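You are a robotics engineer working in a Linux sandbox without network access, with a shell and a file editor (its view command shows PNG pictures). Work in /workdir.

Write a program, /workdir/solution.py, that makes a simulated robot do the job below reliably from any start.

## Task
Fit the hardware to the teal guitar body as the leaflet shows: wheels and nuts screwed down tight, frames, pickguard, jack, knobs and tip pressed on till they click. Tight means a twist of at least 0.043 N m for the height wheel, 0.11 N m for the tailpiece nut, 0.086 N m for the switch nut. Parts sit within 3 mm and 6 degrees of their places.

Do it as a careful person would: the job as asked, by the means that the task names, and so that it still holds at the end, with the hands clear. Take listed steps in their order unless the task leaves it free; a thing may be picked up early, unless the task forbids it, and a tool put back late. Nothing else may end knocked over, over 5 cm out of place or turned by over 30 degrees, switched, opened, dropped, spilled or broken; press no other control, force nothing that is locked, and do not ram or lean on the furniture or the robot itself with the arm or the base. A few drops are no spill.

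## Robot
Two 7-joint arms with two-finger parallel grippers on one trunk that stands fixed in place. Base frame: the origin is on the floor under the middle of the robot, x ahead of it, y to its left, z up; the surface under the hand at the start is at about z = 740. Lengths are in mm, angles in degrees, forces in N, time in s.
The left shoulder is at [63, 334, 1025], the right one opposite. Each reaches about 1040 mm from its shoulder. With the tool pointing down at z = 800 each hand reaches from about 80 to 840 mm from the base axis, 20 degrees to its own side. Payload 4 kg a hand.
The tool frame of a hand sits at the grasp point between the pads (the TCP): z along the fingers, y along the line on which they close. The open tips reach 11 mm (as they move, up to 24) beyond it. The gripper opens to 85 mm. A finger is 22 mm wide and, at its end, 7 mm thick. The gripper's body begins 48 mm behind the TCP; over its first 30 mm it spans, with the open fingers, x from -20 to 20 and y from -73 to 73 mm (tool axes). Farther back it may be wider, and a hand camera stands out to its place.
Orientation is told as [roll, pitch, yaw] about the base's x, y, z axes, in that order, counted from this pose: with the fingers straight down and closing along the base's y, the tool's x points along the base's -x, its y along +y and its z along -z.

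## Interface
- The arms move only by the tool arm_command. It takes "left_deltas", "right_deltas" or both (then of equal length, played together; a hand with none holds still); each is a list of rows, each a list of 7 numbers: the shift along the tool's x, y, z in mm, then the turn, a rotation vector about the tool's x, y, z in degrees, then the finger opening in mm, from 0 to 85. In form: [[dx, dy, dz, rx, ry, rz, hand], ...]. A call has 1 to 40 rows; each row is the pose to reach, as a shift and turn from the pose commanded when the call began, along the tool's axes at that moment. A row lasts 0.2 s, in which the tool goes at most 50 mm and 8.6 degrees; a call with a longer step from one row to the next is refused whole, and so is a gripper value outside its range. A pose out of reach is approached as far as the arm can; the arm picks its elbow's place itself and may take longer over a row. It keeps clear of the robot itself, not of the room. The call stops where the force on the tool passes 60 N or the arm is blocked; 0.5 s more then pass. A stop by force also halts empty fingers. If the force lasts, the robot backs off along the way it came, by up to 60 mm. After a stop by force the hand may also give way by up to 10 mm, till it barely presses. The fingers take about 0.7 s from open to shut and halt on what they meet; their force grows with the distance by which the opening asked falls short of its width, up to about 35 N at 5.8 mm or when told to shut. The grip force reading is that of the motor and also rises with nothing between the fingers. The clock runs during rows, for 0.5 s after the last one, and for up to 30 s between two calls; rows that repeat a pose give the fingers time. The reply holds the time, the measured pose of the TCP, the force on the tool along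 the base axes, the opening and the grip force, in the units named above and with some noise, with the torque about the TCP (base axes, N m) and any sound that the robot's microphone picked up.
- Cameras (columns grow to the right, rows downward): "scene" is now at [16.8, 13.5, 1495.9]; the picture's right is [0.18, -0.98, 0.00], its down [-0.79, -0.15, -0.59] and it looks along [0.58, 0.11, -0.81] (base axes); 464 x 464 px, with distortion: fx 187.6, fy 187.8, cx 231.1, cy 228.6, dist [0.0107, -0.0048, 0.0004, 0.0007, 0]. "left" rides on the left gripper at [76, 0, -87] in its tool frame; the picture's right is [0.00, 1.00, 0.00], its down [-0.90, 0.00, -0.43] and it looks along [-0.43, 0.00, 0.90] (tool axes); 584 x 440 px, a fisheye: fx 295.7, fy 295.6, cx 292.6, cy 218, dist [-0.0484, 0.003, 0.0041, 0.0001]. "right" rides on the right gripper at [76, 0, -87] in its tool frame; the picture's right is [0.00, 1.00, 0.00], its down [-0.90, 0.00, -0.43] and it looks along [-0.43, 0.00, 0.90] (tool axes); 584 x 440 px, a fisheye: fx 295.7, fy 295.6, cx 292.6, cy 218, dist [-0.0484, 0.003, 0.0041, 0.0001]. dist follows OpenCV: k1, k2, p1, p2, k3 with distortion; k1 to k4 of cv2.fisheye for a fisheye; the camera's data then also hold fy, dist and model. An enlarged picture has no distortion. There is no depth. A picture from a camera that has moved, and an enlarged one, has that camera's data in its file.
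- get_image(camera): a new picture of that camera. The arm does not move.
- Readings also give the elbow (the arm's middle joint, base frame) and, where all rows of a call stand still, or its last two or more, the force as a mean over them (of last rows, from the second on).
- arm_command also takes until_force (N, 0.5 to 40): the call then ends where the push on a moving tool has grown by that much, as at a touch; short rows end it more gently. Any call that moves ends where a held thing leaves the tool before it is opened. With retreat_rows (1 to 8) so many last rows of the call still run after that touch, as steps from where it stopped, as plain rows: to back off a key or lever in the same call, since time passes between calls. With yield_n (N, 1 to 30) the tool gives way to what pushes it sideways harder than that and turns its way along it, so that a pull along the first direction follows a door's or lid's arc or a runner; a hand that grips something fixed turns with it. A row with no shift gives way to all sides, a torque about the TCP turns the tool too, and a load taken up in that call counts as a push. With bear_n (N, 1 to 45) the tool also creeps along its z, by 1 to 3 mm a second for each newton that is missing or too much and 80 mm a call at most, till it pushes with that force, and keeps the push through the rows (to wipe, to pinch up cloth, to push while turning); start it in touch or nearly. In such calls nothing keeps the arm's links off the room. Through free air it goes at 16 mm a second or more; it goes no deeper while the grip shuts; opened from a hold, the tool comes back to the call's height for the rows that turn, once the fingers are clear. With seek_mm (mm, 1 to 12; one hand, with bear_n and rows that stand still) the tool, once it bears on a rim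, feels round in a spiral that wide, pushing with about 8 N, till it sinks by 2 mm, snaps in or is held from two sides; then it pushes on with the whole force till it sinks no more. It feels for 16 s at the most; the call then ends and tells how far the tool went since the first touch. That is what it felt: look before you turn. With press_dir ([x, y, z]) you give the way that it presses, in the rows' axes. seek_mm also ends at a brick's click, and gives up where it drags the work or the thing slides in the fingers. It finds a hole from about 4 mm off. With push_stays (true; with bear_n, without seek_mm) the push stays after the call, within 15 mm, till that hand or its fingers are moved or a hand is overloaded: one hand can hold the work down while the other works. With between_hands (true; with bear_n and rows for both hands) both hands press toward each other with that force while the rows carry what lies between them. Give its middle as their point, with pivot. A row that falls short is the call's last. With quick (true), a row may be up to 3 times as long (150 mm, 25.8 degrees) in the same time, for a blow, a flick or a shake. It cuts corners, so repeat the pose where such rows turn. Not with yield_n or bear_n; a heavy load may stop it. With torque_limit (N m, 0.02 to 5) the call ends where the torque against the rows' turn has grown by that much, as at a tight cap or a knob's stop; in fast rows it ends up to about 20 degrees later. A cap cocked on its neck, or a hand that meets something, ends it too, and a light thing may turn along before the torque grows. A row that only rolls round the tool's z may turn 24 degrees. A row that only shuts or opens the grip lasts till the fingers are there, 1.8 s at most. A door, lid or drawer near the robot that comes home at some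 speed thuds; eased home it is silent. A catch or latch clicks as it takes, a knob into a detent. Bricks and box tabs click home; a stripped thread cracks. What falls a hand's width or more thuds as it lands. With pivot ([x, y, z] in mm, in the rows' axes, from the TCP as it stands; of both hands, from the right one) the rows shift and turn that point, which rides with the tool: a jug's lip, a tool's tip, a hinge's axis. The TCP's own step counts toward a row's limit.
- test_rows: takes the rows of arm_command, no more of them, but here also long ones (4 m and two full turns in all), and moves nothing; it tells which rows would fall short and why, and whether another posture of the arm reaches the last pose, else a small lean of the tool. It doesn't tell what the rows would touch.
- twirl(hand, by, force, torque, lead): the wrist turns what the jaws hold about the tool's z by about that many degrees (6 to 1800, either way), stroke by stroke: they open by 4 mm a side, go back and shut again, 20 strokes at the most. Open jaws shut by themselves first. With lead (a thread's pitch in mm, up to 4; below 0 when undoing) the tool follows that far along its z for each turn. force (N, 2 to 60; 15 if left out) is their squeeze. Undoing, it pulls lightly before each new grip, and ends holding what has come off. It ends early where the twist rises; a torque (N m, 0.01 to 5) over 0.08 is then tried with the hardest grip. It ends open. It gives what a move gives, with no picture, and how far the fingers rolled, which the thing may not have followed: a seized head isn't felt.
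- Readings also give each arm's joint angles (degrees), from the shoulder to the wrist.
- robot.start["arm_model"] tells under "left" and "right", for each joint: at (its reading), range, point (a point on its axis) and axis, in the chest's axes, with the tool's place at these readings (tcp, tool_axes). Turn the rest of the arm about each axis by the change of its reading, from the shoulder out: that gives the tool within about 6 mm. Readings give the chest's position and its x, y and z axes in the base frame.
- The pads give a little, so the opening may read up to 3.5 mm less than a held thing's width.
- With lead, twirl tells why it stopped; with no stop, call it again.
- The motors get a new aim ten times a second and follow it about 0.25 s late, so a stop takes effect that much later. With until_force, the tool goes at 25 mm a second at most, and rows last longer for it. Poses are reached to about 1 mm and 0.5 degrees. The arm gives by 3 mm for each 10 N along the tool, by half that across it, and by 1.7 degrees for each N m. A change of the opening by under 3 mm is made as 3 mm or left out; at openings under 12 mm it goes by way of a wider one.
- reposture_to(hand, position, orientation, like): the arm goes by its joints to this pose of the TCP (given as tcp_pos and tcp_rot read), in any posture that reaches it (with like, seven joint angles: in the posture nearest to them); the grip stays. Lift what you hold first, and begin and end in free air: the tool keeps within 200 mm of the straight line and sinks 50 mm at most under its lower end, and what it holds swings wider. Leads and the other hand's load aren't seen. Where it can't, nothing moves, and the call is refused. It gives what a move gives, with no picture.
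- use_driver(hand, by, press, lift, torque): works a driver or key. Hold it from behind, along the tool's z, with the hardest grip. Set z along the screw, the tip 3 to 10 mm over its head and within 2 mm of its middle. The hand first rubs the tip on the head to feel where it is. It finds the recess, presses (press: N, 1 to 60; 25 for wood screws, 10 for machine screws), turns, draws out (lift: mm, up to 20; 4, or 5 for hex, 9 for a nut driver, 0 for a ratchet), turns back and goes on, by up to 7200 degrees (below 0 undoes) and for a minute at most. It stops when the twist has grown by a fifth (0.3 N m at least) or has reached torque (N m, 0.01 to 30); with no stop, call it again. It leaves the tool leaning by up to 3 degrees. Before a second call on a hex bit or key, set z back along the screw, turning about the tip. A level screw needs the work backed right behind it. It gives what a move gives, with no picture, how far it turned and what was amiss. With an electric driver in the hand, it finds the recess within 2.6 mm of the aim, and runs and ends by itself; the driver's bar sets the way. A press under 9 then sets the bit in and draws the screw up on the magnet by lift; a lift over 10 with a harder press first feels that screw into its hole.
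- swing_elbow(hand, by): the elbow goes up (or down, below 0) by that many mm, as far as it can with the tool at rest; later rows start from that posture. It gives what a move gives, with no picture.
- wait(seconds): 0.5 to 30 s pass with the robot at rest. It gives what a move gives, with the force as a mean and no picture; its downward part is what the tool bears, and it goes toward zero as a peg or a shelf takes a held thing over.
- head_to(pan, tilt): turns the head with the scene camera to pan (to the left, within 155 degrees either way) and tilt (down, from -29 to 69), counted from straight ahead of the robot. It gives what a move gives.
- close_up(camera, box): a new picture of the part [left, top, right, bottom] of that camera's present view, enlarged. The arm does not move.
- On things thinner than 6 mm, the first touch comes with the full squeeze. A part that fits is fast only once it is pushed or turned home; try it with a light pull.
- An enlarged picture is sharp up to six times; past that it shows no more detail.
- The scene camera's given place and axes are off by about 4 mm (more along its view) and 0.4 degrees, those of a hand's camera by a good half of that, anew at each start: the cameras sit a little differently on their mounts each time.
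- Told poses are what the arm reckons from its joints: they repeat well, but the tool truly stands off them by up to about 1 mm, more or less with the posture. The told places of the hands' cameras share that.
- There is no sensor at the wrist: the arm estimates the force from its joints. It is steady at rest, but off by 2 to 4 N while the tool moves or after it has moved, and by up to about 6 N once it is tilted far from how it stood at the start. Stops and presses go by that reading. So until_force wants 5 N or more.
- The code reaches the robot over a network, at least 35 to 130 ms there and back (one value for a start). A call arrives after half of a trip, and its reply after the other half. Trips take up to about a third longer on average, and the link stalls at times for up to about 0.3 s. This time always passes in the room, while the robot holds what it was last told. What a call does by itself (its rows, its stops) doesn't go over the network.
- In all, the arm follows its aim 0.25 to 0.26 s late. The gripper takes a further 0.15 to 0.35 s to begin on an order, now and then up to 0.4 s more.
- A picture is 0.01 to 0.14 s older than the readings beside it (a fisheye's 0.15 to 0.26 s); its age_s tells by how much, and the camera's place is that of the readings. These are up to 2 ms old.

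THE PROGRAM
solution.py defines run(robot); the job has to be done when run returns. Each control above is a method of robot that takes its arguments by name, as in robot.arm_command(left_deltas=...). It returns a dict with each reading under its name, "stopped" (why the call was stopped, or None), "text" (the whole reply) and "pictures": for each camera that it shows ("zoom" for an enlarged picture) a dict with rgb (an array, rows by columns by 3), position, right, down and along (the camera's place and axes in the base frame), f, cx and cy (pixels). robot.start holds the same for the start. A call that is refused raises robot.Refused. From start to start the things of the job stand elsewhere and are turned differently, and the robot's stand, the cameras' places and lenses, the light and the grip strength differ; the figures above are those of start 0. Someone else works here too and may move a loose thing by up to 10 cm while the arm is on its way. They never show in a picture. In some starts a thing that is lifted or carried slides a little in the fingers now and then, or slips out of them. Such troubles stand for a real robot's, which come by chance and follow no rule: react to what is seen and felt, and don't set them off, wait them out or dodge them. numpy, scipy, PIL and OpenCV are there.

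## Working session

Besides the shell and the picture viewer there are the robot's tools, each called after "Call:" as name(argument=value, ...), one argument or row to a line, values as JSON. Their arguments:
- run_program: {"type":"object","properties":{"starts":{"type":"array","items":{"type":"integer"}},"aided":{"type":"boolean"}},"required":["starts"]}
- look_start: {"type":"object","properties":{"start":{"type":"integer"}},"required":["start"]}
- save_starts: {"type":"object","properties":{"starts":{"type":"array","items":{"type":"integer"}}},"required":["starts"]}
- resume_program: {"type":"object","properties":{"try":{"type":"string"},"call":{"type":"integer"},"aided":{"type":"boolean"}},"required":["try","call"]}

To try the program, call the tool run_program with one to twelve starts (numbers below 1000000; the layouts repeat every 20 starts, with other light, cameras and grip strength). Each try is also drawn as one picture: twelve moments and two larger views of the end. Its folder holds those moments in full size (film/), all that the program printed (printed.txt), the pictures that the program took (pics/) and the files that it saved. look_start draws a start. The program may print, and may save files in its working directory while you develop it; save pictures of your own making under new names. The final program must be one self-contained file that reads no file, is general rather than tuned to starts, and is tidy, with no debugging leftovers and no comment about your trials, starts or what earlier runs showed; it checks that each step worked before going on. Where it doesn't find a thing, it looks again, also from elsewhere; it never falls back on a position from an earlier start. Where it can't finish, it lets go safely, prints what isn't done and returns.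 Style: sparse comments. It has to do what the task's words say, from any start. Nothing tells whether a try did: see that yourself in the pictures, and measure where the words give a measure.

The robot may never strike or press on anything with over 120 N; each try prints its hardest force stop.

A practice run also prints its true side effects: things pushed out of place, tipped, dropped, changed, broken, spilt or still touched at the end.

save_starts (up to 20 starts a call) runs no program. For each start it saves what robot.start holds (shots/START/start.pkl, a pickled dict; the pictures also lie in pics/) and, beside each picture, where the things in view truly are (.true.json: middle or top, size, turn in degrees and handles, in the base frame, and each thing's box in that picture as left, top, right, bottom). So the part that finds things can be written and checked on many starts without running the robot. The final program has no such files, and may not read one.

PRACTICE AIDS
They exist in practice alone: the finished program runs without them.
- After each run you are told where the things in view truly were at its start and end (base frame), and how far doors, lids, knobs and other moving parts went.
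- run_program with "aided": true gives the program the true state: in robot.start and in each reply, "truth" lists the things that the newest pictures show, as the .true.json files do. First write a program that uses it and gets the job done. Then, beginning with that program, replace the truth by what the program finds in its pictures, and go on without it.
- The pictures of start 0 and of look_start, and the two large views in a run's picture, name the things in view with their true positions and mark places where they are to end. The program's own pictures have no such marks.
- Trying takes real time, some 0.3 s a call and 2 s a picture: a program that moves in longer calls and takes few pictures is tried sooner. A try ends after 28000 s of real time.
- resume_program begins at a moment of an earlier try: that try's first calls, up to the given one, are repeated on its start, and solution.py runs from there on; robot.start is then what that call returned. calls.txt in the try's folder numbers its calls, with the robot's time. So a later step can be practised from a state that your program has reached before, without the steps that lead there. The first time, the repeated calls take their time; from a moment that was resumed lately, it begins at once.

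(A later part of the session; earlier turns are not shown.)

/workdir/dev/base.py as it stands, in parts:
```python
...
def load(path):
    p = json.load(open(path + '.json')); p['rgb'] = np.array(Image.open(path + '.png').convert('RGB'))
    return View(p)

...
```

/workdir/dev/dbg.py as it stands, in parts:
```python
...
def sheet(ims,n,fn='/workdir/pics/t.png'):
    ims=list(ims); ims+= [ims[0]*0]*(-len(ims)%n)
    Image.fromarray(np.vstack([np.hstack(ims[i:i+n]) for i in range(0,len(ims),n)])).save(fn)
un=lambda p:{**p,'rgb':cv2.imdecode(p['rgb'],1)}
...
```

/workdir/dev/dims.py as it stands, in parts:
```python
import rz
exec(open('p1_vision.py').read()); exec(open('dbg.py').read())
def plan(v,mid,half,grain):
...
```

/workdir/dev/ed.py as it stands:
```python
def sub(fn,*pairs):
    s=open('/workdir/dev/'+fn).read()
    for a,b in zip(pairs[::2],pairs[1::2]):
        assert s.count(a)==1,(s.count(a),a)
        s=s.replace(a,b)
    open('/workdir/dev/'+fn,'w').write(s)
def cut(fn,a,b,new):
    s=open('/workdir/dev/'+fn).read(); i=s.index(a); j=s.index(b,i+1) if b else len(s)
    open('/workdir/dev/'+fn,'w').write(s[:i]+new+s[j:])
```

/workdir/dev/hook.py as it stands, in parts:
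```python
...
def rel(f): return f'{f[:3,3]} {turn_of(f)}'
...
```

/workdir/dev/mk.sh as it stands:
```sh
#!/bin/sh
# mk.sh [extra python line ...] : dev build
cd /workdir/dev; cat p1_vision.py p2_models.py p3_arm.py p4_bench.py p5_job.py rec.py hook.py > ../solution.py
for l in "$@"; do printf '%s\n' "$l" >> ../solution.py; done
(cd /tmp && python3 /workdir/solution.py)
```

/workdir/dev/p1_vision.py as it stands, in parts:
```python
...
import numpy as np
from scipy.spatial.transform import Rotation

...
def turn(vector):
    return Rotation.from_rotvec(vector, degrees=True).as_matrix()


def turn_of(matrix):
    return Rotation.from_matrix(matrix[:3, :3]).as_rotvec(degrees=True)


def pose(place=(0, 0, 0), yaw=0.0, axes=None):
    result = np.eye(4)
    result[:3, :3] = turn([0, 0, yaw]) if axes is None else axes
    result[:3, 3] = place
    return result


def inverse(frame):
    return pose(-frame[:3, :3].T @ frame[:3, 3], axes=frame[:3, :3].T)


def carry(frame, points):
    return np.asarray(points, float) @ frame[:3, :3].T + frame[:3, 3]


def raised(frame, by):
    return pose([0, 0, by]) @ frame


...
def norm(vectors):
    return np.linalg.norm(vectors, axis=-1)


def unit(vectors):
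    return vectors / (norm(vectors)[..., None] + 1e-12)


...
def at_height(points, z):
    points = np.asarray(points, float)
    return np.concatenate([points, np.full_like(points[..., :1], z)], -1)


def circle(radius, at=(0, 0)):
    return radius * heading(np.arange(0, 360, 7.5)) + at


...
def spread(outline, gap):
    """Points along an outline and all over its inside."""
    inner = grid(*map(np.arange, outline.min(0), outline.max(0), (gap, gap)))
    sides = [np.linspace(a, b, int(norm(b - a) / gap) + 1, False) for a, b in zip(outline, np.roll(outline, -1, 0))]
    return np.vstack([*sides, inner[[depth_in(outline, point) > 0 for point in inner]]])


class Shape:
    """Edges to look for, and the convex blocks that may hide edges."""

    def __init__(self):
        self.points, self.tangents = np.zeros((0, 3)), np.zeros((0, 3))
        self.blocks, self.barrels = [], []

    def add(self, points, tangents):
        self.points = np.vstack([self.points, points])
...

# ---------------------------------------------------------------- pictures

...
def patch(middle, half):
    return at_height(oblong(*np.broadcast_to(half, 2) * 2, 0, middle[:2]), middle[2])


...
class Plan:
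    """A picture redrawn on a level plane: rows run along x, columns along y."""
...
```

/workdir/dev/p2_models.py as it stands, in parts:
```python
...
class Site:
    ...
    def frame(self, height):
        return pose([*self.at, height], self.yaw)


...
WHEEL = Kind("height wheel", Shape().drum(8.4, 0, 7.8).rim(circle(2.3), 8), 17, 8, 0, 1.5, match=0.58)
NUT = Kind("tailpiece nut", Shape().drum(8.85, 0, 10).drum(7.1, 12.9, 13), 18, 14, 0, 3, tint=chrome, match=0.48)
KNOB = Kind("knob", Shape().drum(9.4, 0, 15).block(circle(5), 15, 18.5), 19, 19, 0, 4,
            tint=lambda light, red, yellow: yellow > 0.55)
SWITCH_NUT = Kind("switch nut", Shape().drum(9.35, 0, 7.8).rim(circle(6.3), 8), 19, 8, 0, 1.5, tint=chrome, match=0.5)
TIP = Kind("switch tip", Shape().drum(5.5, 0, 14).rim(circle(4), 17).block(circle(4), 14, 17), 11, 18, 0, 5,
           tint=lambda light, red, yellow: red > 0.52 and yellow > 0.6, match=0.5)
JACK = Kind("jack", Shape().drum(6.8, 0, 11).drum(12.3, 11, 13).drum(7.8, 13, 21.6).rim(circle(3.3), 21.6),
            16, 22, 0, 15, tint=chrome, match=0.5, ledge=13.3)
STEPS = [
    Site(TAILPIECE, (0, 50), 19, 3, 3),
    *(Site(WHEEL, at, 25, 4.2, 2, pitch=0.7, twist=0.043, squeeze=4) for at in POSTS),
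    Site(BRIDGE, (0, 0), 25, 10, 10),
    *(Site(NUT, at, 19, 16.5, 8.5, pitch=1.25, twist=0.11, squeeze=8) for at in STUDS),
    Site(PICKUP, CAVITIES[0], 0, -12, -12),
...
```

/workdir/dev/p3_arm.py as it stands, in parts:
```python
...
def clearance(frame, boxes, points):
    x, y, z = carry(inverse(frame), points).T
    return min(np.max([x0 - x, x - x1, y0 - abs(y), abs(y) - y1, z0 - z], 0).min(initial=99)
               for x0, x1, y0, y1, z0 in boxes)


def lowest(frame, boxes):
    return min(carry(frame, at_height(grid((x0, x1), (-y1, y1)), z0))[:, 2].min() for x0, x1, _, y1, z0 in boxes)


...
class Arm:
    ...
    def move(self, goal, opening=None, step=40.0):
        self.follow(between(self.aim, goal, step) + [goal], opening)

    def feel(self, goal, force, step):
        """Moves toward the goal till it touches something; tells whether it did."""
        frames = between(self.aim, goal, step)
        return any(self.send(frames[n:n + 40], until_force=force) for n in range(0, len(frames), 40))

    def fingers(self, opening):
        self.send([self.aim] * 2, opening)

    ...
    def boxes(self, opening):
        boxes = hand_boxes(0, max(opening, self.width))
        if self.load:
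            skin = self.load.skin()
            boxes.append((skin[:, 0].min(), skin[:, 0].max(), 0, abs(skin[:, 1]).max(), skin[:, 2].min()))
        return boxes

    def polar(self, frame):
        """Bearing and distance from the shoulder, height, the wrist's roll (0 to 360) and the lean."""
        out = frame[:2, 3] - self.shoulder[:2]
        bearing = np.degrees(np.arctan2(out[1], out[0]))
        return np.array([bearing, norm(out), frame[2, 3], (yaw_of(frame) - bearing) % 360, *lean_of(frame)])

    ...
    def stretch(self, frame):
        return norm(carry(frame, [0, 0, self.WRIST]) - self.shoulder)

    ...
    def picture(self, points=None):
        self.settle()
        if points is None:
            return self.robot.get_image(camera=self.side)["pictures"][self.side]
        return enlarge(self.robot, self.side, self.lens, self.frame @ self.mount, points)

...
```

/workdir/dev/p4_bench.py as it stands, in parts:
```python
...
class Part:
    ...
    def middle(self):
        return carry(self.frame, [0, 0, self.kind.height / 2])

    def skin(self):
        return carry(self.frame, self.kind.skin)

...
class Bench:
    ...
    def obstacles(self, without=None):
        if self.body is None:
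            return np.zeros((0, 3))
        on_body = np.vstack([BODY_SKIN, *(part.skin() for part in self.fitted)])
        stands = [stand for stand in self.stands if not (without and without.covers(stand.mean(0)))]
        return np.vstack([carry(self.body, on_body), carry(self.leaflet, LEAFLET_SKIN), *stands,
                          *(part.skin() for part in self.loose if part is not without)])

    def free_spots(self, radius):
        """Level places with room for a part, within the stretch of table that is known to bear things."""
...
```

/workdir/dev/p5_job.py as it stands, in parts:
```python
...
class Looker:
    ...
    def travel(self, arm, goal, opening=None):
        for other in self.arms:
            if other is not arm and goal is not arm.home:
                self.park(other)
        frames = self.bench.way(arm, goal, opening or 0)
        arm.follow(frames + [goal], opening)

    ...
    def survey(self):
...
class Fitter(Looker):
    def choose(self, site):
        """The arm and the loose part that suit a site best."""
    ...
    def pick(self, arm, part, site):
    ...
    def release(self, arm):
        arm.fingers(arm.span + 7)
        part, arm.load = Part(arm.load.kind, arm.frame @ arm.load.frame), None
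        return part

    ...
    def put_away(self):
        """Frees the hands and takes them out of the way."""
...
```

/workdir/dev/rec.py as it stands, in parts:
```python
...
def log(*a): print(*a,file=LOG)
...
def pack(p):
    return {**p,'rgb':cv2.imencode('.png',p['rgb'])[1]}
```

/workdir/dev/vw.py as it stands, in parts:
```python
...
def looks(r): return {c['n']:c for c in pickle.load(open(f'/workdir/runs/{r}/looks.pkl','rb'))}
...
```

```bash
cd /workdir/dev; grep reposture ../runs/024_start3/log.txt | cut -c1-400; cat > t.py <<'E'
for f in ('p1_vision','p2_models','p3_arm','p4_bench','dbg'): exec(open('/workdir/dev/'+f+'.py').read())
for r in ('3',):
  o=pickle.load(open(f'/workdir/runs/024_start{r}/out.pkl','rb'))
  for i,(side,b,d,g,f,rep) in enumerate(o[:40]):
    ax=turn([0,0,b]); s=1 if side=='left' else -1
    if i%10==0: print(side,'r',round(norm(g[:2,3]-[63,s*334])),rep[side+'_joint angles'])
    print('  ',d,(f[:3,3]-g[:3,3])@ax,turn_of(f@inverse(g))@ax,np.array(rep[side+'_wrist_force'])@ax,np.array(rep[side+'_moment'])@ax)
E
python3 t.py
```

```text
  #4 18.7 l reposture_to position=[260.0, 680.0, 1024.8] orientation=[0, 0, -29.999999999999996] like=[-60.25511870305778, 18.0, 0.0, 88.0, 0.0, 74.0, -89.74488129694225] > 260.1 680.2 1025.0 | 0.1 0.0 -30.0 F 0.5 0.3 1.6 Mz 0.12 w 85.3 0.1 q7 -90.3 ez 1432
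  #8 33.3 r reposture_to position=[260.0, -680.0, 1024.8] orientation=[0, 0, 29.999999999999996] like=[-60.25511870305778, 18.0, 0.0, 88.0, 0.0, 74.0, -89.74488129694222] > 259.7 -679.8 1024.8 | 0.1 0.0 29.7 F 2.3 1.5 -0.3 Mz 0.03 w 85.3 0.0 q7 -90.9 ez 1432
right r 409 [16.4, 42.9, -47.6, 111.1, 44.2, 46.3, -41.0]
   (0, 0, 0) [0.  0.  0.6] [0. 0. 0.] [ 1.1  -0.62  0.8 ] [ 0.14  0.17 -0.07]
   (0, 0, -8) [ 0.13 -0.29  6.4 ] [-0.1 -0.  -0. ] [-2.1  -0.81 15.9 ] [ 0.08  0.39 -0.03]
   (0, 0, 0) [-0.1  -0.49  0.5 ] [0. 0. 0.] [ 1.09 -0.77  0.2 ] [ 0.24  0.21 -0.13]
   (-2, 0, -8) [ 1.98 -0.42  6.5 ] [-0.1 -0.1 -0. ] [ 0.27 -1.64 14.4 ] [0.17 0.23 0.16]
   (0, 0, 0) [-0.36 -0.05  0.1 ] [0. 0. 0.] [ 0.92 -1.32  0.  ] [0.12 0.09 0.  ]
   (-4, 0, -8) [ 3.07 -0.16  6.5 ] [-0.1 -0.3 -0. ] [ 3.01 -2.   13.2 ] [0.21 0.3  0.04]
   (-4, 2, -8) [ 3.08 -2.02  6.5 ] [-0.3 -0.3 -0. ] [ 3.27 -3.92 13.2 ] [0.17 0.32 0.08]
   (0, 0, 0) [ 0.35 -0.09  0.4 ] [0. 0. 0.] [ 0.97 -1.82  0.  ] [0.25 0.26 0.03]
   (-6, 0, -10) [4.94 0.13 8.8 ] [-0.1 -0.6 -0. ] [ 5.12 -2.25 17.5 ] [0.28 0.28 0.14]
   (0, 0, 0) [0.22 0.06 0.5 ] [0. 0. 0.] [ 1.39 -1.84  0.2 ] [0.4  0.12 0.02]
right r 658 [42.6, 66.7, -45.2, 50.5, 42.2, 75.7, -19.5]
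   (0, 0, 0) [ 0.01  0.36 -0.4 ] [0. 0. 0.] [-0.68 -1.73  1.5 ] [ 0.06 -0.02 -0.06]
   (0, 0, -8) [0.23 0.38 6.4 ] [-0.  -0.1  0. ] [-4.74 -2.42 10.4 ] [ 0.23  0.09 -0.03]
   (0, 0, 0) [0.34 0.21 0.4 ] [0. 0. 0.] [-0.33 -2.1   0.5 ] [ 0.22  0.09 -0.13]
   (-2, 0, -8) [1.37 0.43 6.4 ] [-0.  -0.2  0. ] [ 0.   -2.25  8.6 ] [0.32 0.18 0.03]
   (0, 0, 0) [-0.9   0.49  0.3 ] [0. 0. 0.] [ 0.02 -1.53 -0.3 ] [0.17 0.13 0.06]
   (-4, 0, -8) [2.41 0.65 6.5 ] [-0.  -0.4 -0.1] [ 3.03 -1.04  7.4 ] [ 0.21 -0.03  0.03]
   (-4, 2, -8) [ 2.35 -1.27  6.5 ] [-0.1 -0.6 -0.2] [ 4.63 -2.63  6.5 ] [ 0.19 -0.08  0.03]
   (0, 0, 0) [-0.54  0.48  0.1 ] [0. 0. 0.] [ 0.42 -1.04 -1.3 ] [ 0.17  0.1  -0.15]
   (-6, 0, -10) [3.96 0.6  8.6 ] [ 0.1 -0.8 -0.1] [ 5.71 -0.41  8.5 ] [0.3  0.06 0.06]
   (0, 0, 0) [-0.3   0.28 -0.3 ] [0. 0. 0.] [ 0.12 -0.75 -1.3 ] [ 0.07 -0.04 -0.08]
right r 655 [24.3, 68.9, -53.6, 50.9, 50.0, 78.3, 47.5]
   (0, 0, 0) [-0.31 -0.66  0.6 ] [ 0.06 -0.13 -0.  ] [ 1.33 -0.91 -1.1 ] [ 0.08  0.25 -0.07]
   (0, 0, -8) [-0.4  -0.45  6.2 ] [-0.07 -0.19  0.  ] [-1.96 -1.47  8.7 ] [0.13 0.42 0.05]
   (0, 0, 0) [ 0.22 -0.06 -0.3 ] [ 0.06 -0.13 -0.  ] [ 0.91 -0.94 -0.5 ] [0.26 0.3  0.09]
   (-2, 0, -8) [ 1.59 -0.31  6.3 ] [-0.04 -0.41 -0.  ] [ 1.31 -0.63  8.1 ] [0.15 0.41 0.07]
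   (0, 0, 0) [ 0.07  0.07 -0.2 ] [ 0.06 -0.13 -0.  ] [ 1.31 -0.63 -0.9 ] [ 0.05  0.36 -0.06]
   (-4, 0, -8) [ 3.11 -0.55  6.3 ] [-0.02 -0.63 -0.  ] [3.75 0.02 7.2 ] [0.09 0.37 0.04]
   (-4, 2, -8) [ 3.1  -2.41  6.3 ] [-0.24 -0.66 -0.1 ] [ 3.7 -2.6  7.4] [0.06 0.35 0.06]
   (0, 0, 0) [ 0.22 -0.2   0.  ] [ 0.06 -0.13 -0.  ] [ 0.66 -0.31 -1.  ] [-0.    0.15  0.08]
   (-6, 0, -10) [4.16 0.03 8.4 ] [ 0.01 -0.85 -0.  ] [ 6.27 -0.6   8.9 ] [0.17 0.12 0.23]
   (0, 0, 0) [ 0.45 -0.4   0.3 ] [ 0.06 -0.13 -0.  ] [ 0.18 -1.76 -0.8 ] [0.2  0.01 0.06]
left r 451 [22.4, 46.8, -47.9, 102.7, 43.9, 51.1, -38.5]
   (0, 0, 0) [-0.2 -0.1  0.6] [ 0.  -0.1  0. ] [-0.    1.64  0.  ] [-0.22  0.11 -0.04]
   (0, 0, -8) [-0.02  0.14  6.4 ] [ 0.1 -0.2  0. ] [-3.66  2.3  14.2 ] [-0.18  0.14  0.07]
   (0, 0, 0) [-0.16  0.12  0.8 ] [ 0.  -0.1  0. ] [0.45 1.42 1.3 ] [-0.03  0.2   0.09]
   (-2, 0, -8) [ 1.53 -0.78  6.6 ] [ 0.1 -0.3 -0.1] [-1.36  1.67 13.5 ] [-0.14  0.23 -0.08]
   (0, 0, 0) [-0.34  0.38  0.4 ] [ 0.  -0.1  0. ] [ 0.91  0.69 -0.7 ] [-0.13  0.23  0.11]
   (-4, 0, -8) [ 3.35 -0.51  6.4 ] [ 0.1 -0.5 -0.1] [ 4.22  0.42 10.5 ] [0.09 0.33 0.06]
   (-4, 2, -8) [ 3.35 -2.51  6.4 ] [ 0.1 -0.5 -0.2] [ 3.29 -2.77 10.8 ] [0.04 0.36 0.01]
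   (0, 0, 0) [-0.71 -0.59  0.4 ] [ 0.3 -0.1 -0.1] [ 1.04  0.21 -0.2 ] [0.08 0.12 0.02]
   (-6, 0, -10) [ 4.85 -0.51  8.7 ] [ 0.4 -0.8 -0.2] [ 6.08  0.38 14.4 ] [0.01 0.37 0.05]
   (0, 0, 0) [-0.06 -0.08  0.7 ] [ 0.3 -0.1 -0.1] [ 0.86 -0.03 -0.4 ] [ 0.08  0.34 -0.02]
```

```bash
cd /workdir/dev
cat > x4.py <<'E'
def MAIN(job):
    job.survey(); b=job.bench; out=[]
    for kind in (KNOB,NUT,WHEEL,TIP,JACK,SWITCH_NUT):
      try:
        site=[s for s in STEPS if s.kind is kind][0]
        arm,part=job.choose(site); job.pick(arm,part,site)
        obs=b.obstacles(); best=None
        for spot in sorted((s for s in b.free_spots(35) if s[2]<741),key=lambda s:abs(norm(s[:2]-arm.shoulder[:2])-470))[:150:3]:
            be=arm.polar(pose(spot))[0]
            for roll in (70,290,90,270):
                h=pose(spot,be+roll)@pose(axes=turn([0,59,0])); h=raised(h,spot[2]+3-min(lowest(h,arm.boxes(30)[:-1]),carry(h,arm.load.skin())[:,2].min()))
                if clearance(h,arm.boxes(30),obs)>10 and arm.stretch(h)<700: best=h; break
            if best is not None: break
        log('TOPPLE',kind.name,rel(best),arm.polar(best))
        job.travel(arm,raised(best,30)); arm.feel(best,8,3); p=job.release(arm); arm.fingers(45); arm.move(raised(arm.aim@pose([0,0,30]),40))
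        mid=np.array([*p.middle()[:2],748.]); be=arm.polar(pose(mid))[0]
        for yaw,pitch,dist,sx in ((180,0,165,0.1),(120,0,200,0.4),(100,-36,175,0.45),(260,-36,175,0.45)):
            ax=turn([0,0,be+yaw])@turn([0,pitch,0]); s=ax@unit(np.array([sx,0,-1.]))
            h=pose(mid-s*dist-ax@arm.mount[:3,3],axes=ax)
            if clearance(h,arm.boxes(60),obs)<5 or lowest(h,arm.boxes(60))<765: log('skip view',yaw); continue
            job.travel(arm,h,60); pic=arm.picture(patch(mid,34))
            out.append(dict(kind=kind.name,pic=pack(pic),cam=arm.frame@arm.mount,mid=mid,truth=[t for t in NEW if NAMES.get(t['name']) is kind]))
        arm.move(raised(arm.aim,40))
        b.stands.append(at_height(spread(circle(30,mid[:2]),5),765)); pickle.dump(out,open('out.pkl','wb'))
      except Exception: log(traceback.format_exc()); job.put_away()
E
./mk.sh "$(cat x4.py)"
```

```text
(no output)
```

Call:
run_program(
  starts=[0,7],
  aided=true,
)

```text
start 0: the program ran to its end; ended at 329 s after 217 calls; force stops 0; side effects: none; picture: runs/025_start0/film.png
truly, at the start (base frame, mm): cream pickup middle [462.0, -229.0, 753.0], turned -96.0 degrees; black pickup middle [444.0, -316.0, 753.0], turned -84.0 degrees; guitar bridge middle [613.0, 358.0, 747.0], turned -91.0 degrees; tailpiece middle [621.0, 493.0, 748.0], turned 108.0 degrees; control plate middle [723.0, 450.0, 753.0], turned -79.0 degrees; switch ring middle [721.0, -400.0, 753.0], turned -97.0 degrees; pickup frame middle [642.0, -227.0, 744.0], turned -104.0 degrees; pickup frame middle [647.0, -310.0, 744.0], turned -99.0 degrees; height wheel middle [505.0, 376.0, 744.0], turned 58.0 degrees; tailpiece nut middle [435.0, 623.0, 747.0], turned -80.0 degrees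; height wheel middle [765.0, 323.0, 744.0], turned 90.0 degrees; tailpiece nut middle [576.0, 557.0, 747.0], turned -78.0 degrees; gold dome knob middle [441.0, 389.0, 749.0], turned 102.0 degrees; gold dome knob middle [491.0, 487.0, 749.0], turned 94.0 degrees; gold dome knob middle [527.0, 561.0, 749.0], turned 73.0 degrees; gold dome knob middle [541.0, 327.0, 749.0], turned 147.0 degrees
truly, at the end (base frame, mm): cream pickup middle [462.0, -229.0, 753.0], turned -96.0 degrees; black pickup middle [444.0, -316.0, 753.0], turned -84.0 degrees; guitar bridge middle [613.0, 358.0, 747.0], turned -91.0 degrees; tailpiece middle [621.0, 493.0, 748.0], turned 108.0 degrees; control plate middle [723.0, 450.0, 753.0], turned -79.0 degrees; switch ring middle [721.0, -400.0, 753.0], turned -97.0 degrees; pickup frame middle [642.0, -227.0, 744.0], turned -104.0 degrees; pickup frame middle [647.0, -310.0, 744.0], turned -99.0 degrees; height wheel middle [505.0, 371.0, 744.0], turned 58.0 degrees; tailpiece nut middle [474.0, 550.0, 749.0], turned -163.0 degrees; height wheel middle [765.0, 323.0, 744.0], turned 90.0 degrees; tailpiece nut middle [576.0, 557.0, 747.0], turned -78.0 degrees; gold dome knob middle [441.0, 389.0, 749.0], turned 102.0 degrees; gold dome knob middle [491.0, 487.0, 749.0], turned 94.0 degrees; gold dome knob middle [530.0, 563.0, 749.0], turned 73.0 degrees; gold dome knob middle [541.0, 327.0, 749.0], turned 147.0 degrees

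start 7: the program ran to its end; ended at 327 s after 204 calls; force stops 0; side effects: none; picture: runs/025_start7/film.png
truly, at the start (base frame, mm): cream pickup middle [543.0, -270.0, 753.0], turned -90.0 degrees; black pickup middle [418.0, -351.0, 753.0], turned -173.0 degrees; guitar bridge middle [637.0, 395.0, 747.0], turned -57.0 degrees; tailpiece middle [647.0, 493.0, 748.0], turned -16.0 degrees; control plate middle [748.0, 386.0, 753.0], turned -102.0 degrees; switch ring middle [718.0, -422.0, 753.0], turned -76.0 degrees; pickup frame middle [849.0, -385.0, 744.0], turned 12.0 degrees; pickup frame middle [573.0, -404.0, 744.0], turned 94.0 degrees; height wheel middle [436.0, 310.0, 744.0], turned 50.0 degrees; tailpiece nut middle [506.0, 466.0, 747.0], turned 33.0 degrees; height wheel middle [511.0, 510.0, 744.0], turned -153.0 degrees; tailpiece nut middle [573.0, 503.0, 747.0], turned -166.0 degrees; gold dome knob middle [479.0, 381.0, 749.0], turned -29.0 degrees; gold dome knob middle [403.0, 258.0, 749.0], turned 60.0 degrees; gold dome knob middle [662.0, 295.0, 749.0], turned -88.0 degrees; gold dome knob middle [557.0, 315.0, 749.0], turned -134.0 degrees
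truly, at the end (base frame, mm): cream pickup middle [543.0, -270.0, 753.0], turned -90.0 degrees; black pickup middle [418.0, -351.0, 753.0], turned -173.0 degrees; guitar bridge middle [637.0, 395.0, 747.0], turned -57.0 degrees; tailpiece middle [647.0, 493.0, 748.0], turned -16.0 degrees; control plate middle [748.0, 386.0, 753.0], turned -102.0 degrees; switch ring middle [718.0, -422.0, 753.0], turned -76.0 degrees; pickup frame middle [849.0, -385.0, 744.0], turned 12.0 degrees; pickup frame middle [573.0, -404.0, 744.0], turned 94.0 degrees; height wheel middle [436.0, 310.0, 744.0], turned 50.0 degrees; tailpiece nut middle [523.0, 449.0, 749.0], turned 26.0 degrees; height wheel middle [514.0, 509.0, 744.0], turned -154.0 degrees; tailpiece nut middle [573.0, 503.0, 747.0], turned -166.0 degrees; gold dome knob middle [479.0, 381.0, 749.0], turned -29.0 degrees; gold dome knob middle [403.0, 258.0, 749.0], turned 60.0 degrees; gold dome knob middle [659.0, 293.0, 749.0], turned -88.0 degrees; gold dome knob middle [557.0, 315.0, 749.0], turned -134.0 degrees
```

```bash
cd /workdir/dev; grep -A7 "TOPPLE" ../runs/025_start0/log.txt | grep -v "^--\|FOOT" | sed 's/  */ /g' | cut -c1-170 | head -16; grep -c "skip view" ../runs/025*/log.txt;  grep "Error\|Setback" ../runs/025*/log.txt | cut -c1-200 | head; cat > t.py <<'E'
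for f in ('p1_vision','p2_models','p3_arm','p4_bench','dbg'): exec(open('/workdir/dev/'+f+'.py').read())
ims=[]
for r in ('0','7'):
  o=pickle.load(open(f'/workdir/runs/025_start{r}/out.pkl','rb'))
  for i,c in enumerate(o):
    im=cv2.resize(un(c['pic'])['rgb'][110:-110,110:-110],(230,230),interpolation=cv2.INTER_AREA); cv2.putText(im,f"{r} {i} {c['kind']}",(3,14),0,.45,(255,255,0)); ims.append(im)
sheet(ims,8)
E
python3 t.py
```

```text
 log('TOPPLE',kind.name,rel(best),arm.polar(best))
 ~~~^^^^^^
 File "solution.py", line 1408, in rel
 def rel(f): return f'{f[:3,3]} {turn_of(f)}'
 ~^^^^^^
TypeError: 'NoneType' object is not subscriptable

> lay left [529.17 562.51 740. ] [ 0. 0. -0.] [181s]
TOPPLE tailpiece nut [469.17 562.51 764.76] [-50.76 42.89 89.72] [ 29.61 470.54 764.76 70. 9.85 -58.17]
 #115 147.6 l 22r w0 > 465.3 570.5 798.8 | 24.7 47.1 132.0 F -1.7 2.1 -0.6 Mz 0.01 w 18.1 34.8 q7 116.0 ez 1197
 #116 149.2 l 5r w0 > 469.4 562.3 794.5 | 0.0 58.9 99.7 F 0.7 2.6 -1.2 Mz -0.18 w 18.1 34.6 q7 134.7 ez 1154
 #117 152.0 l 10r w0 until_force=8 > 468.8 562.0 765.3 | 0.1 58.9 99.8 F -1.4 2.9 0.7 Mz 0.1 w 18.1 35.5 q7 136.0 ez 1132
 #118 153.4 l 2r w25 > 468.8 562.0 765.5 | 0.0 58.9 99.8 F -1.2 2.9 1.0 Mz 0.09 w 24.8 0.2 q7 136.0 ez 1133
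 #119 154.8 l 2r w45 > 468.8 562.0 765.4 | 0.1 58.9 99.8 F -1.3 2.9 1.0 Mz 0.08 w 44.7 0.1 q7 136.0 ez 1132
 #120 156.0 l 3r w45 > 464.8 588.2 820.8 | 0.0 58.8 99.8 F -1.9 3.2 -1.2 Mz 0.02 w 44.7 0.1 q7 133.9 ez 1162
 log('TOPPLE',kind.name,rel(best),arm.polar(best))
../runs/025_start0/log.txt:0
../runs/025_start7/log.txt:0
../runs/025_start0/log.txt:TypeError: 'NoneType' object is not subscriptable
../runs/025_start0/log.txt:TypeError: 'NoneType' object is not subscriptable
../runs/025_start0/log.txt:TypeError: 'NoneType' object is not subscriptable
../runs/025_start7/log.txt:TypeError: 'NoneType' object is not subscriptable
../runs/025_start7/log.txt:TypeError: 'NoneType' object is not subscriptable
../runs/025_start7/log.txt:TypeError: 'NoneType' object is not subscriptable
../runs/025_start7/log.txt:TypeError: 'NoneType' object is not subscriptable
```

View /workdir/pics/t.png

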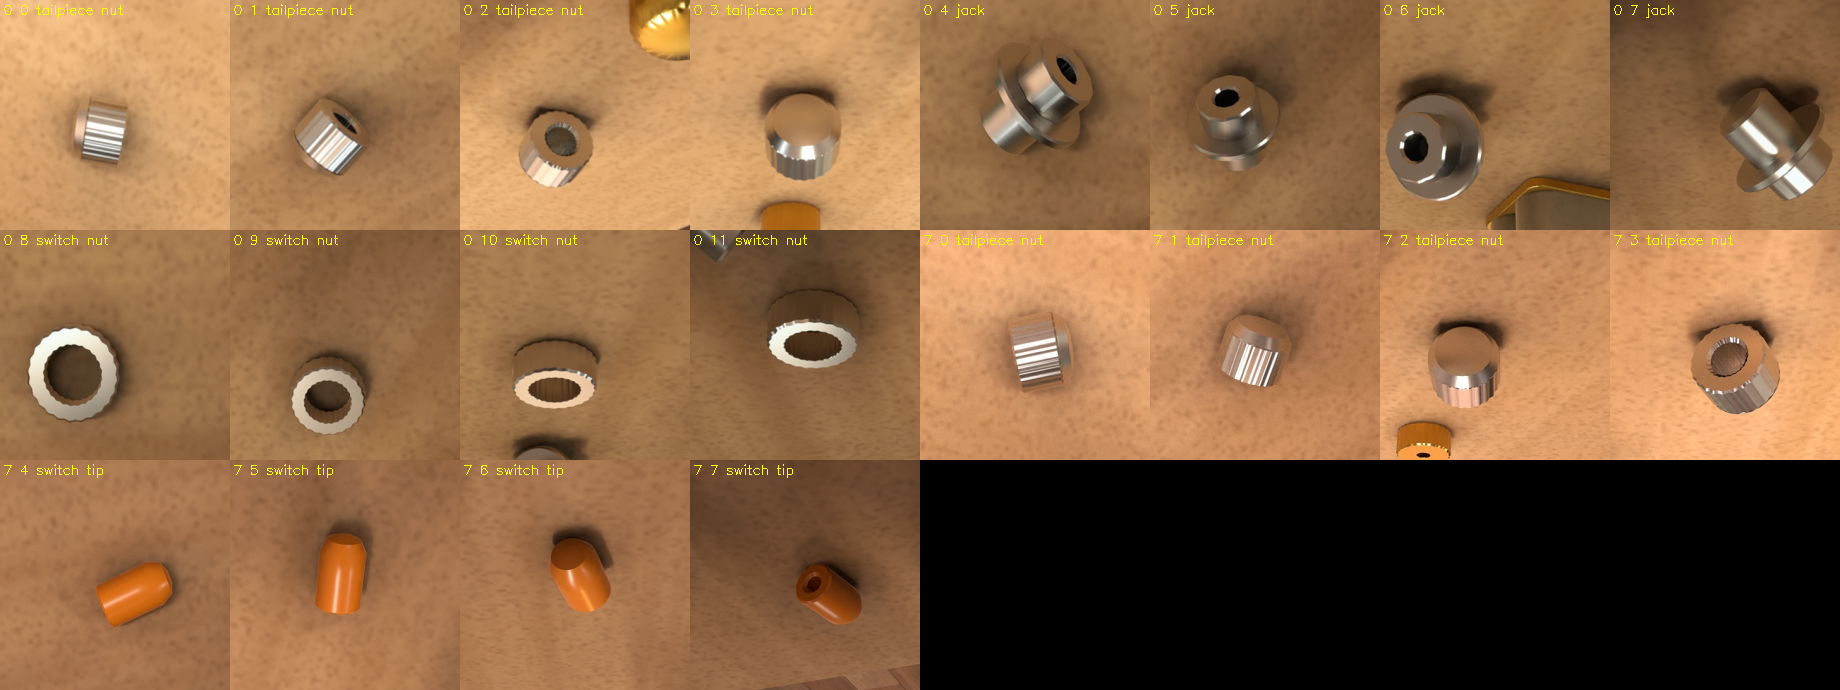

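```bash
cd /workdir/dev; mkdir -p v023; cp p?_*.py hook.py v023/; cat dims.py; cat > t.py <<'E'
from ed import *
cut('p1_vision.py','class Shape:','# ---------------------------------------------------------------- pictures','''def traced(loop, flat):
    """Points and tangents of a closed line, spread evenly along its flat image."""
    lengths = norm(np.roll(flat, -1, 0) - flat)
    ends = np.cumsum(lengths)
    count = int(np.clip(5 * np.sqrt(ends[-1]), 8, 160))
    along = (np.arange(count) + 0.5) * ends[-1] / count
    i = np.searchsorted(ends, along)
    sides = (np.roll(loop, -1, 0) - loop)[i]
    return loop[i] + sides * (1 - (ends[i] - along) / lengths[i])[:, None], unit(sides)


class Shape:
    """Edges to look for, round solids whose contours are edges too, and the convex blocks that hide edges."""

    def __init__(self):
        self.points, self.tangents = np.zeros((0, 3)), np.zeros((0, 3))
        self.blocks, self.rounds = [], []

    def add(self, points, tangents):
        self.points = np.vstack([self.points, points])
        self.tangents = np.vstack([self.tangents, np.broadcast_to(tangents, np.shape(points))])
        return self

    def line(self, a, b, count):
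        return self.add(np.linspace(a, b, count), unit(np.subtract(b, a)))

    def rim(self, outline, z):
        return self.add(*traced(at_height(outline, z), outline))

    def solid(self, corners):
        faces = np.unique(ConvexHull(corners).equations.round(5), axis=0)
        self.blocks.append((faces[:, :3], -faces[:, 3] - 0.1, corners))
        return self

    def block(self, outline, bottom, top):
        return self.solid(np.vstack([at_height(outline, bottom), at_height(outline, top)]))

    def slab(self, outline, bottom, top):
        return self.block(outline, bottom, top).rim(outline, bottom).rim(outline, top)

    def lathe(self, profile, rims=(), at=(0, 0)):
        """A round solid and its sharp rims, both given as (radius, height) pairs."""
        self.rounds.append(np.vstack([at_height(circle(radius, at), z) for radius, z in profile]))
        for radius, z in rims:
            self.rim(circle(radius, at), z)
        return self.solid(self.rounds[-1][::3])

    def join(self, other, frame):
        axes, place = frame[:3, :3], frame[:3, 3]
        self.blocks += [(planes @ axes.T, limits + planes @ axes.T @ place, carry(frame, corners))
                        for planes, limits, corners in other.blocks]
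        self.rounds += [carry(frame, corners) for corners in other.rounds]
        return self.add(carry(frame, other.points), other.tangents @ axes.T)

    def only(self, wanted):
        shape, keep = Shape(), np.array([wanted(point) for point in self.points], bool)
        shape.blocks, shape.rounds = self.blocks, [corners for corners in self.rounds if wanted(corners.mean(0))]
        return shape.add(self.points[keep], self.tangents[keep])

    def hides(self, points, eye):
        hidden = np.zeros(len(points), bool)
        rays = unit(eye - points)
        for planes, limits, corners in self.blocks:
            middle = corners.mean(0)
            near = np.flatnonzero(norm(np.cross(middle - points, rays)) < norm(corners - middle).max())
            rate = rays[near] @ planes.T
            crossing = (limits - points[near] @ planes.T) / np.where(abs(rate) < 1e-9, 1e-9, rate)
            enter = np.where(rate <= -1e-9, crossing, 0).max(1, initial=0)
            leave = np.where(rate > -1e-9, crossing, np.inf).min(1, initial=np.inf)
            hidden[near] |= (enter < leave) & (enter < norm(eye - points[near]))
        return hidden

    def edges(self, eye):
        lines = [(self.points, self.tangents)]
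        for corners in self.rounds:
            sight = corners.mean(0) - eye
            flat = np.float32(unit(corners - eye) @ np.linalg.svd(sight[None])[2][1:].T * norm(sight))
            loop = cv2.convexHull(flat, returnPoints=False)[:, 0]
            lines.append(traced(corners[loop], flat[loop]))
        points, tangents = map(np.vstack, zip(*lines))
        seen = ~self.hides(points, eye)
        return points[seen], tangents[seen]

    def corners(self):
        return np.vstack([corners for _, _, corners in self.blocks])

    def skin(self):
        tops = [corners[corners[:, 2] == corners[:, 2].max()] for _, _, corners in self.blocks]
        return np.vstack([self.corners(), *(at_height(spread(top[:, :2], 5), top[0, 2]) for top in tops)])


''')
sub('p1_vision.py','from scipy.spatial.transform','from scipy.spatial import ConvexHull\nfrom scipy.spatial.transform')
E
python3 t.py
cat > t2.py <<'E'
for f in ('p1_vision',): exec(open('/workdir/dev/'+f+'.py').read())
exec(open('dbg.py').read().split('NAMES=')[0])
ims=[]
def gridim(pic,cam,mid,half=15):
    pl=Plan(pic,cam,np.array(mid,float),half,0.05); im=pl.rgb.copy()
    for k in range(0,600,20):
        for j in range(0,600,20): cv2.circle(im,(k,j),2 if k%100==0 and j%100==0 else 0,(0,255,0),-1)
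    ims.append(im)
for r,i,z in (('0',0,748.85),('7',0,748.85),('7',4,745.5)):
    c=pickle.load(open(f'/workdir/runs/025_start{r}/out.pkl','rb'))[i]
    pl=Plan(un(c['pic']),c['cam'],np.array([*c['mid'][:2],z]),22,0.2); g=norm(pl.slopes[0])+norm(pl.slopes[1]); m=np.argwhere(g>0.05).mean(0)
    gridim(un(c['pic']),c['cam'],pl.spot(m)); print(pl.spot(m),c['cam'][:3,3])
sheet(ims,3)
E
python3 t2.py
```

```text
import rz
exec(open('p1_vision.py').read()); exec(open('dbg.py').read())
def plan(v,mid,half,grain):
    return Plan(dict(rgb=v.rgb,f=v.f[0],cx=v.c[0],cy=v.c[1]),pose(v.pos,axes=v.R),np.array(mid,float),half,grain)
def tune(groups,make,d,free,slack,spans=(1.2,0.8,0.5,0.3,0.3),prior=1.0,about=(0,0,0)):
    """groups: [[plans, frame]]; make(d, i)->shape"""
    d=dict(d); pri=[g[1] for g in groups]
    for span in spans:
      for rep in range(2):
        R=[];G=[];W=[]; nf=len(free); N=nf+6*len(groups); K=np.zeros(N); K[:nf]=1/prior**2; S=np.zeros(N)
        for gi,g in enumerate(groups):
            fr=g[1]
            for pl in g[0]:
                sh=make(d,pl); P,T=sh.points,sh.tangents
                ok=~sh.hides(P,carry(inverse(fr),pl.eye))&pl.shows(carry(fr,P))
                if ok.sum()<3: continue
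                c,n=pl.normals(fr,P[ok],T[ok]); gap,w=pl.nearest_edges(c,n,span)
                J=np.zeros((ok.sum(),N)); f=lambda Q:((pl.cell(carry(fr,Q))-c)*n).sum(1)*pl.grain
                for k,key in enumerate(free):
                    for e in (1e-3,-1e-3):
                        ck=(id(pl),key,e,tuple(d.values()))
                        if ck not in cache: cache[ck]=make({**d,key:d[key]+e},pl).points
                        Q=cache[ck]
                        if len(Q)==len(P): J[:,k]=f(Q[ok])/e; break
                rate=np.stack([f(P[ok]+0.01*a)*100 for a in np.eye(3)],1)
                J[:,nf+6*gi:nf+6*gi+6]=np.hstack([rate,np.radians(np.cross(P[ok],rate))])
                R.append(J);G.append(gap);W.append(w)
            K[nf+6*gi:nf+6*gi+6]=1/np.maximum(slack,1e-4)**2; st=inverse(pri[gi])@fr; S[nf+6*gi:nf+6*gi+6]=np.r_[st[:3,3],turn_of(st)]
        R=np.vstack(R);G=np.concatenate(G);W=np.concatenate(W);x=np.zeros(N); cache.clear()
        for _ in range(5):
            t=W/(1+((G-R@x)/(0.4*span))**2)**2/0.16; x=np.linalg.solve(R.T*t@R+np.diag(K),R.T@(t*G)-K*S)
        for k,key in enumerate(free): d[key]+=x[k]
        for gi,g in enumerate(groups): g[1]=g[1]@pose(x[nf+6*gi:][:3],axes=turn(x[nf+6*gi+3:][:3]))
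    print({k:round(float(d[k]),2) for k in free},'support',np.mean(W*(abs(G)<0.25)).round(2))
    for g in groups: print('   ',g[1][:3,3],turn_of(g[1]))
    return d
cache={}
[473.17 549.29 748.85] [486.44 552.55 912.43]
[521.18 449.4  748.85] [532.92 454.49 912.31]
[ 476.31 -426.23  745.5 ] [ 492.17 -425.92  912.61]
```

View /workdir/pics/t.png

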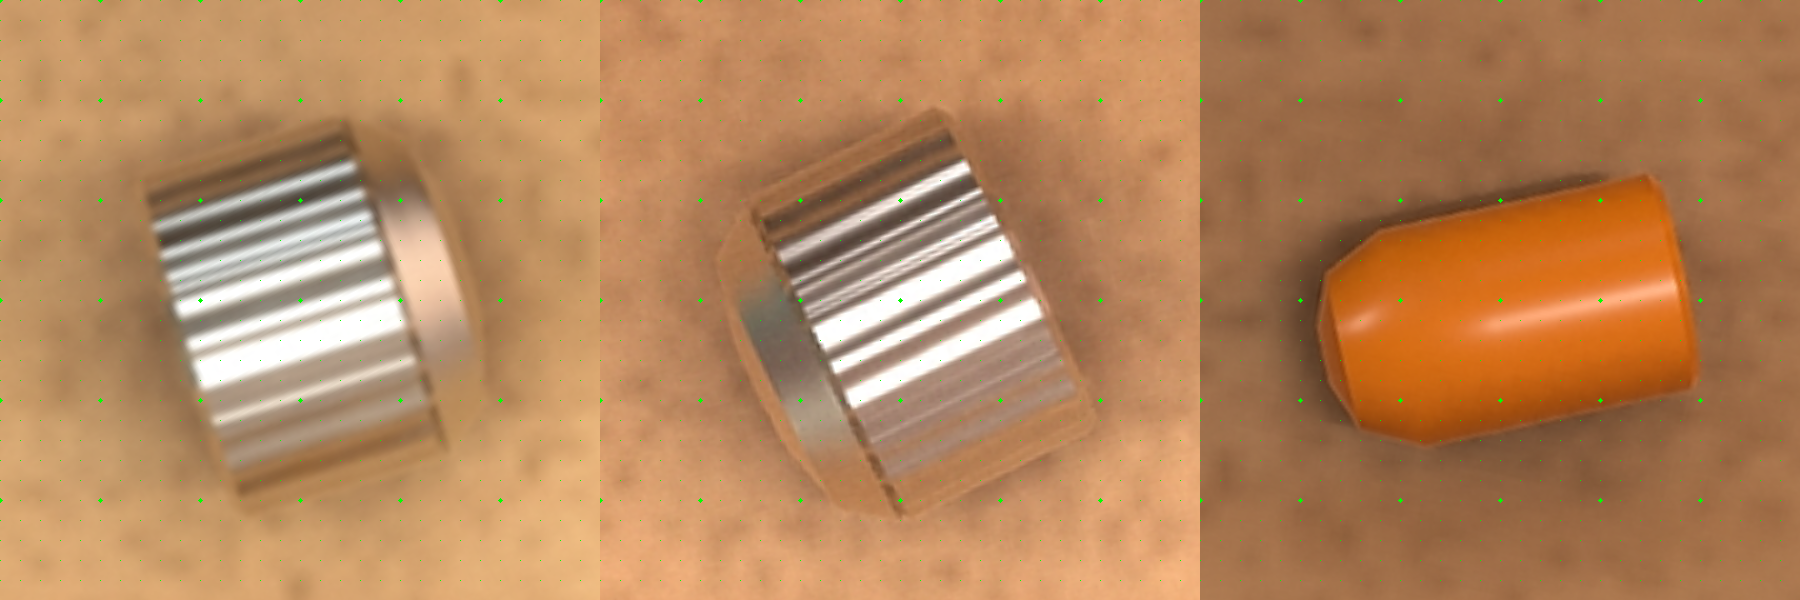

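```bash
cd /workdir/dev; cat > t2.py <<'E'
for f in ('p1_vision',): exec(open('/workdir/dev/'+f+'.py').read())
exec(open('dbg.py').read().split('NAMES=')[0])
ims=[]
def gridim(pic,cam,mid,half=15):
    pl=Plan(pic,cam,np.array(mid,float),half,0.05); im=pl.rgb.copy()
    for k in range(0,600,20):
        for j in range(0,600,20): cv2.circle(im,(k,j),2 if k%100==0 and j%100==0 else 0,(0,255,0),-1)
    ims.append(im); print(mid,cam[:3,3])
L={c['n']:c for c in pickle.load(open(f'/workdir/runs/023_start4/looks.pkl','rb'))}
for n in (511,535): c=L[n]; gridim(un(c['pic']),c['args'][0],c['args'][1])
c=pickle.load(open(f'/workdir/runs/025_start0/out.pkl','rb'))[4]
pl=Plan(un(c['pic']),c['cam'],np.array([*c['mid'][:2],751]),30,0.2); g=norm(pl.slopes[0])+norm(pl.slopes[1]); m=np.argwhere(g>0.05).mean(0)
gridim(un(c['pic']),c['cam'],pl.spot(m))
sheet(ims,3)
E
python3 t2.py
```

```text
[409.39 478.16 749.5 ] [483.36 495.78 931.92]
[426.56 562.37 749.5 ] [500.52 580.1  931.08]
[ 523.58 -276.81  751.  ] [ 536.09 -276.79  912.02]
```

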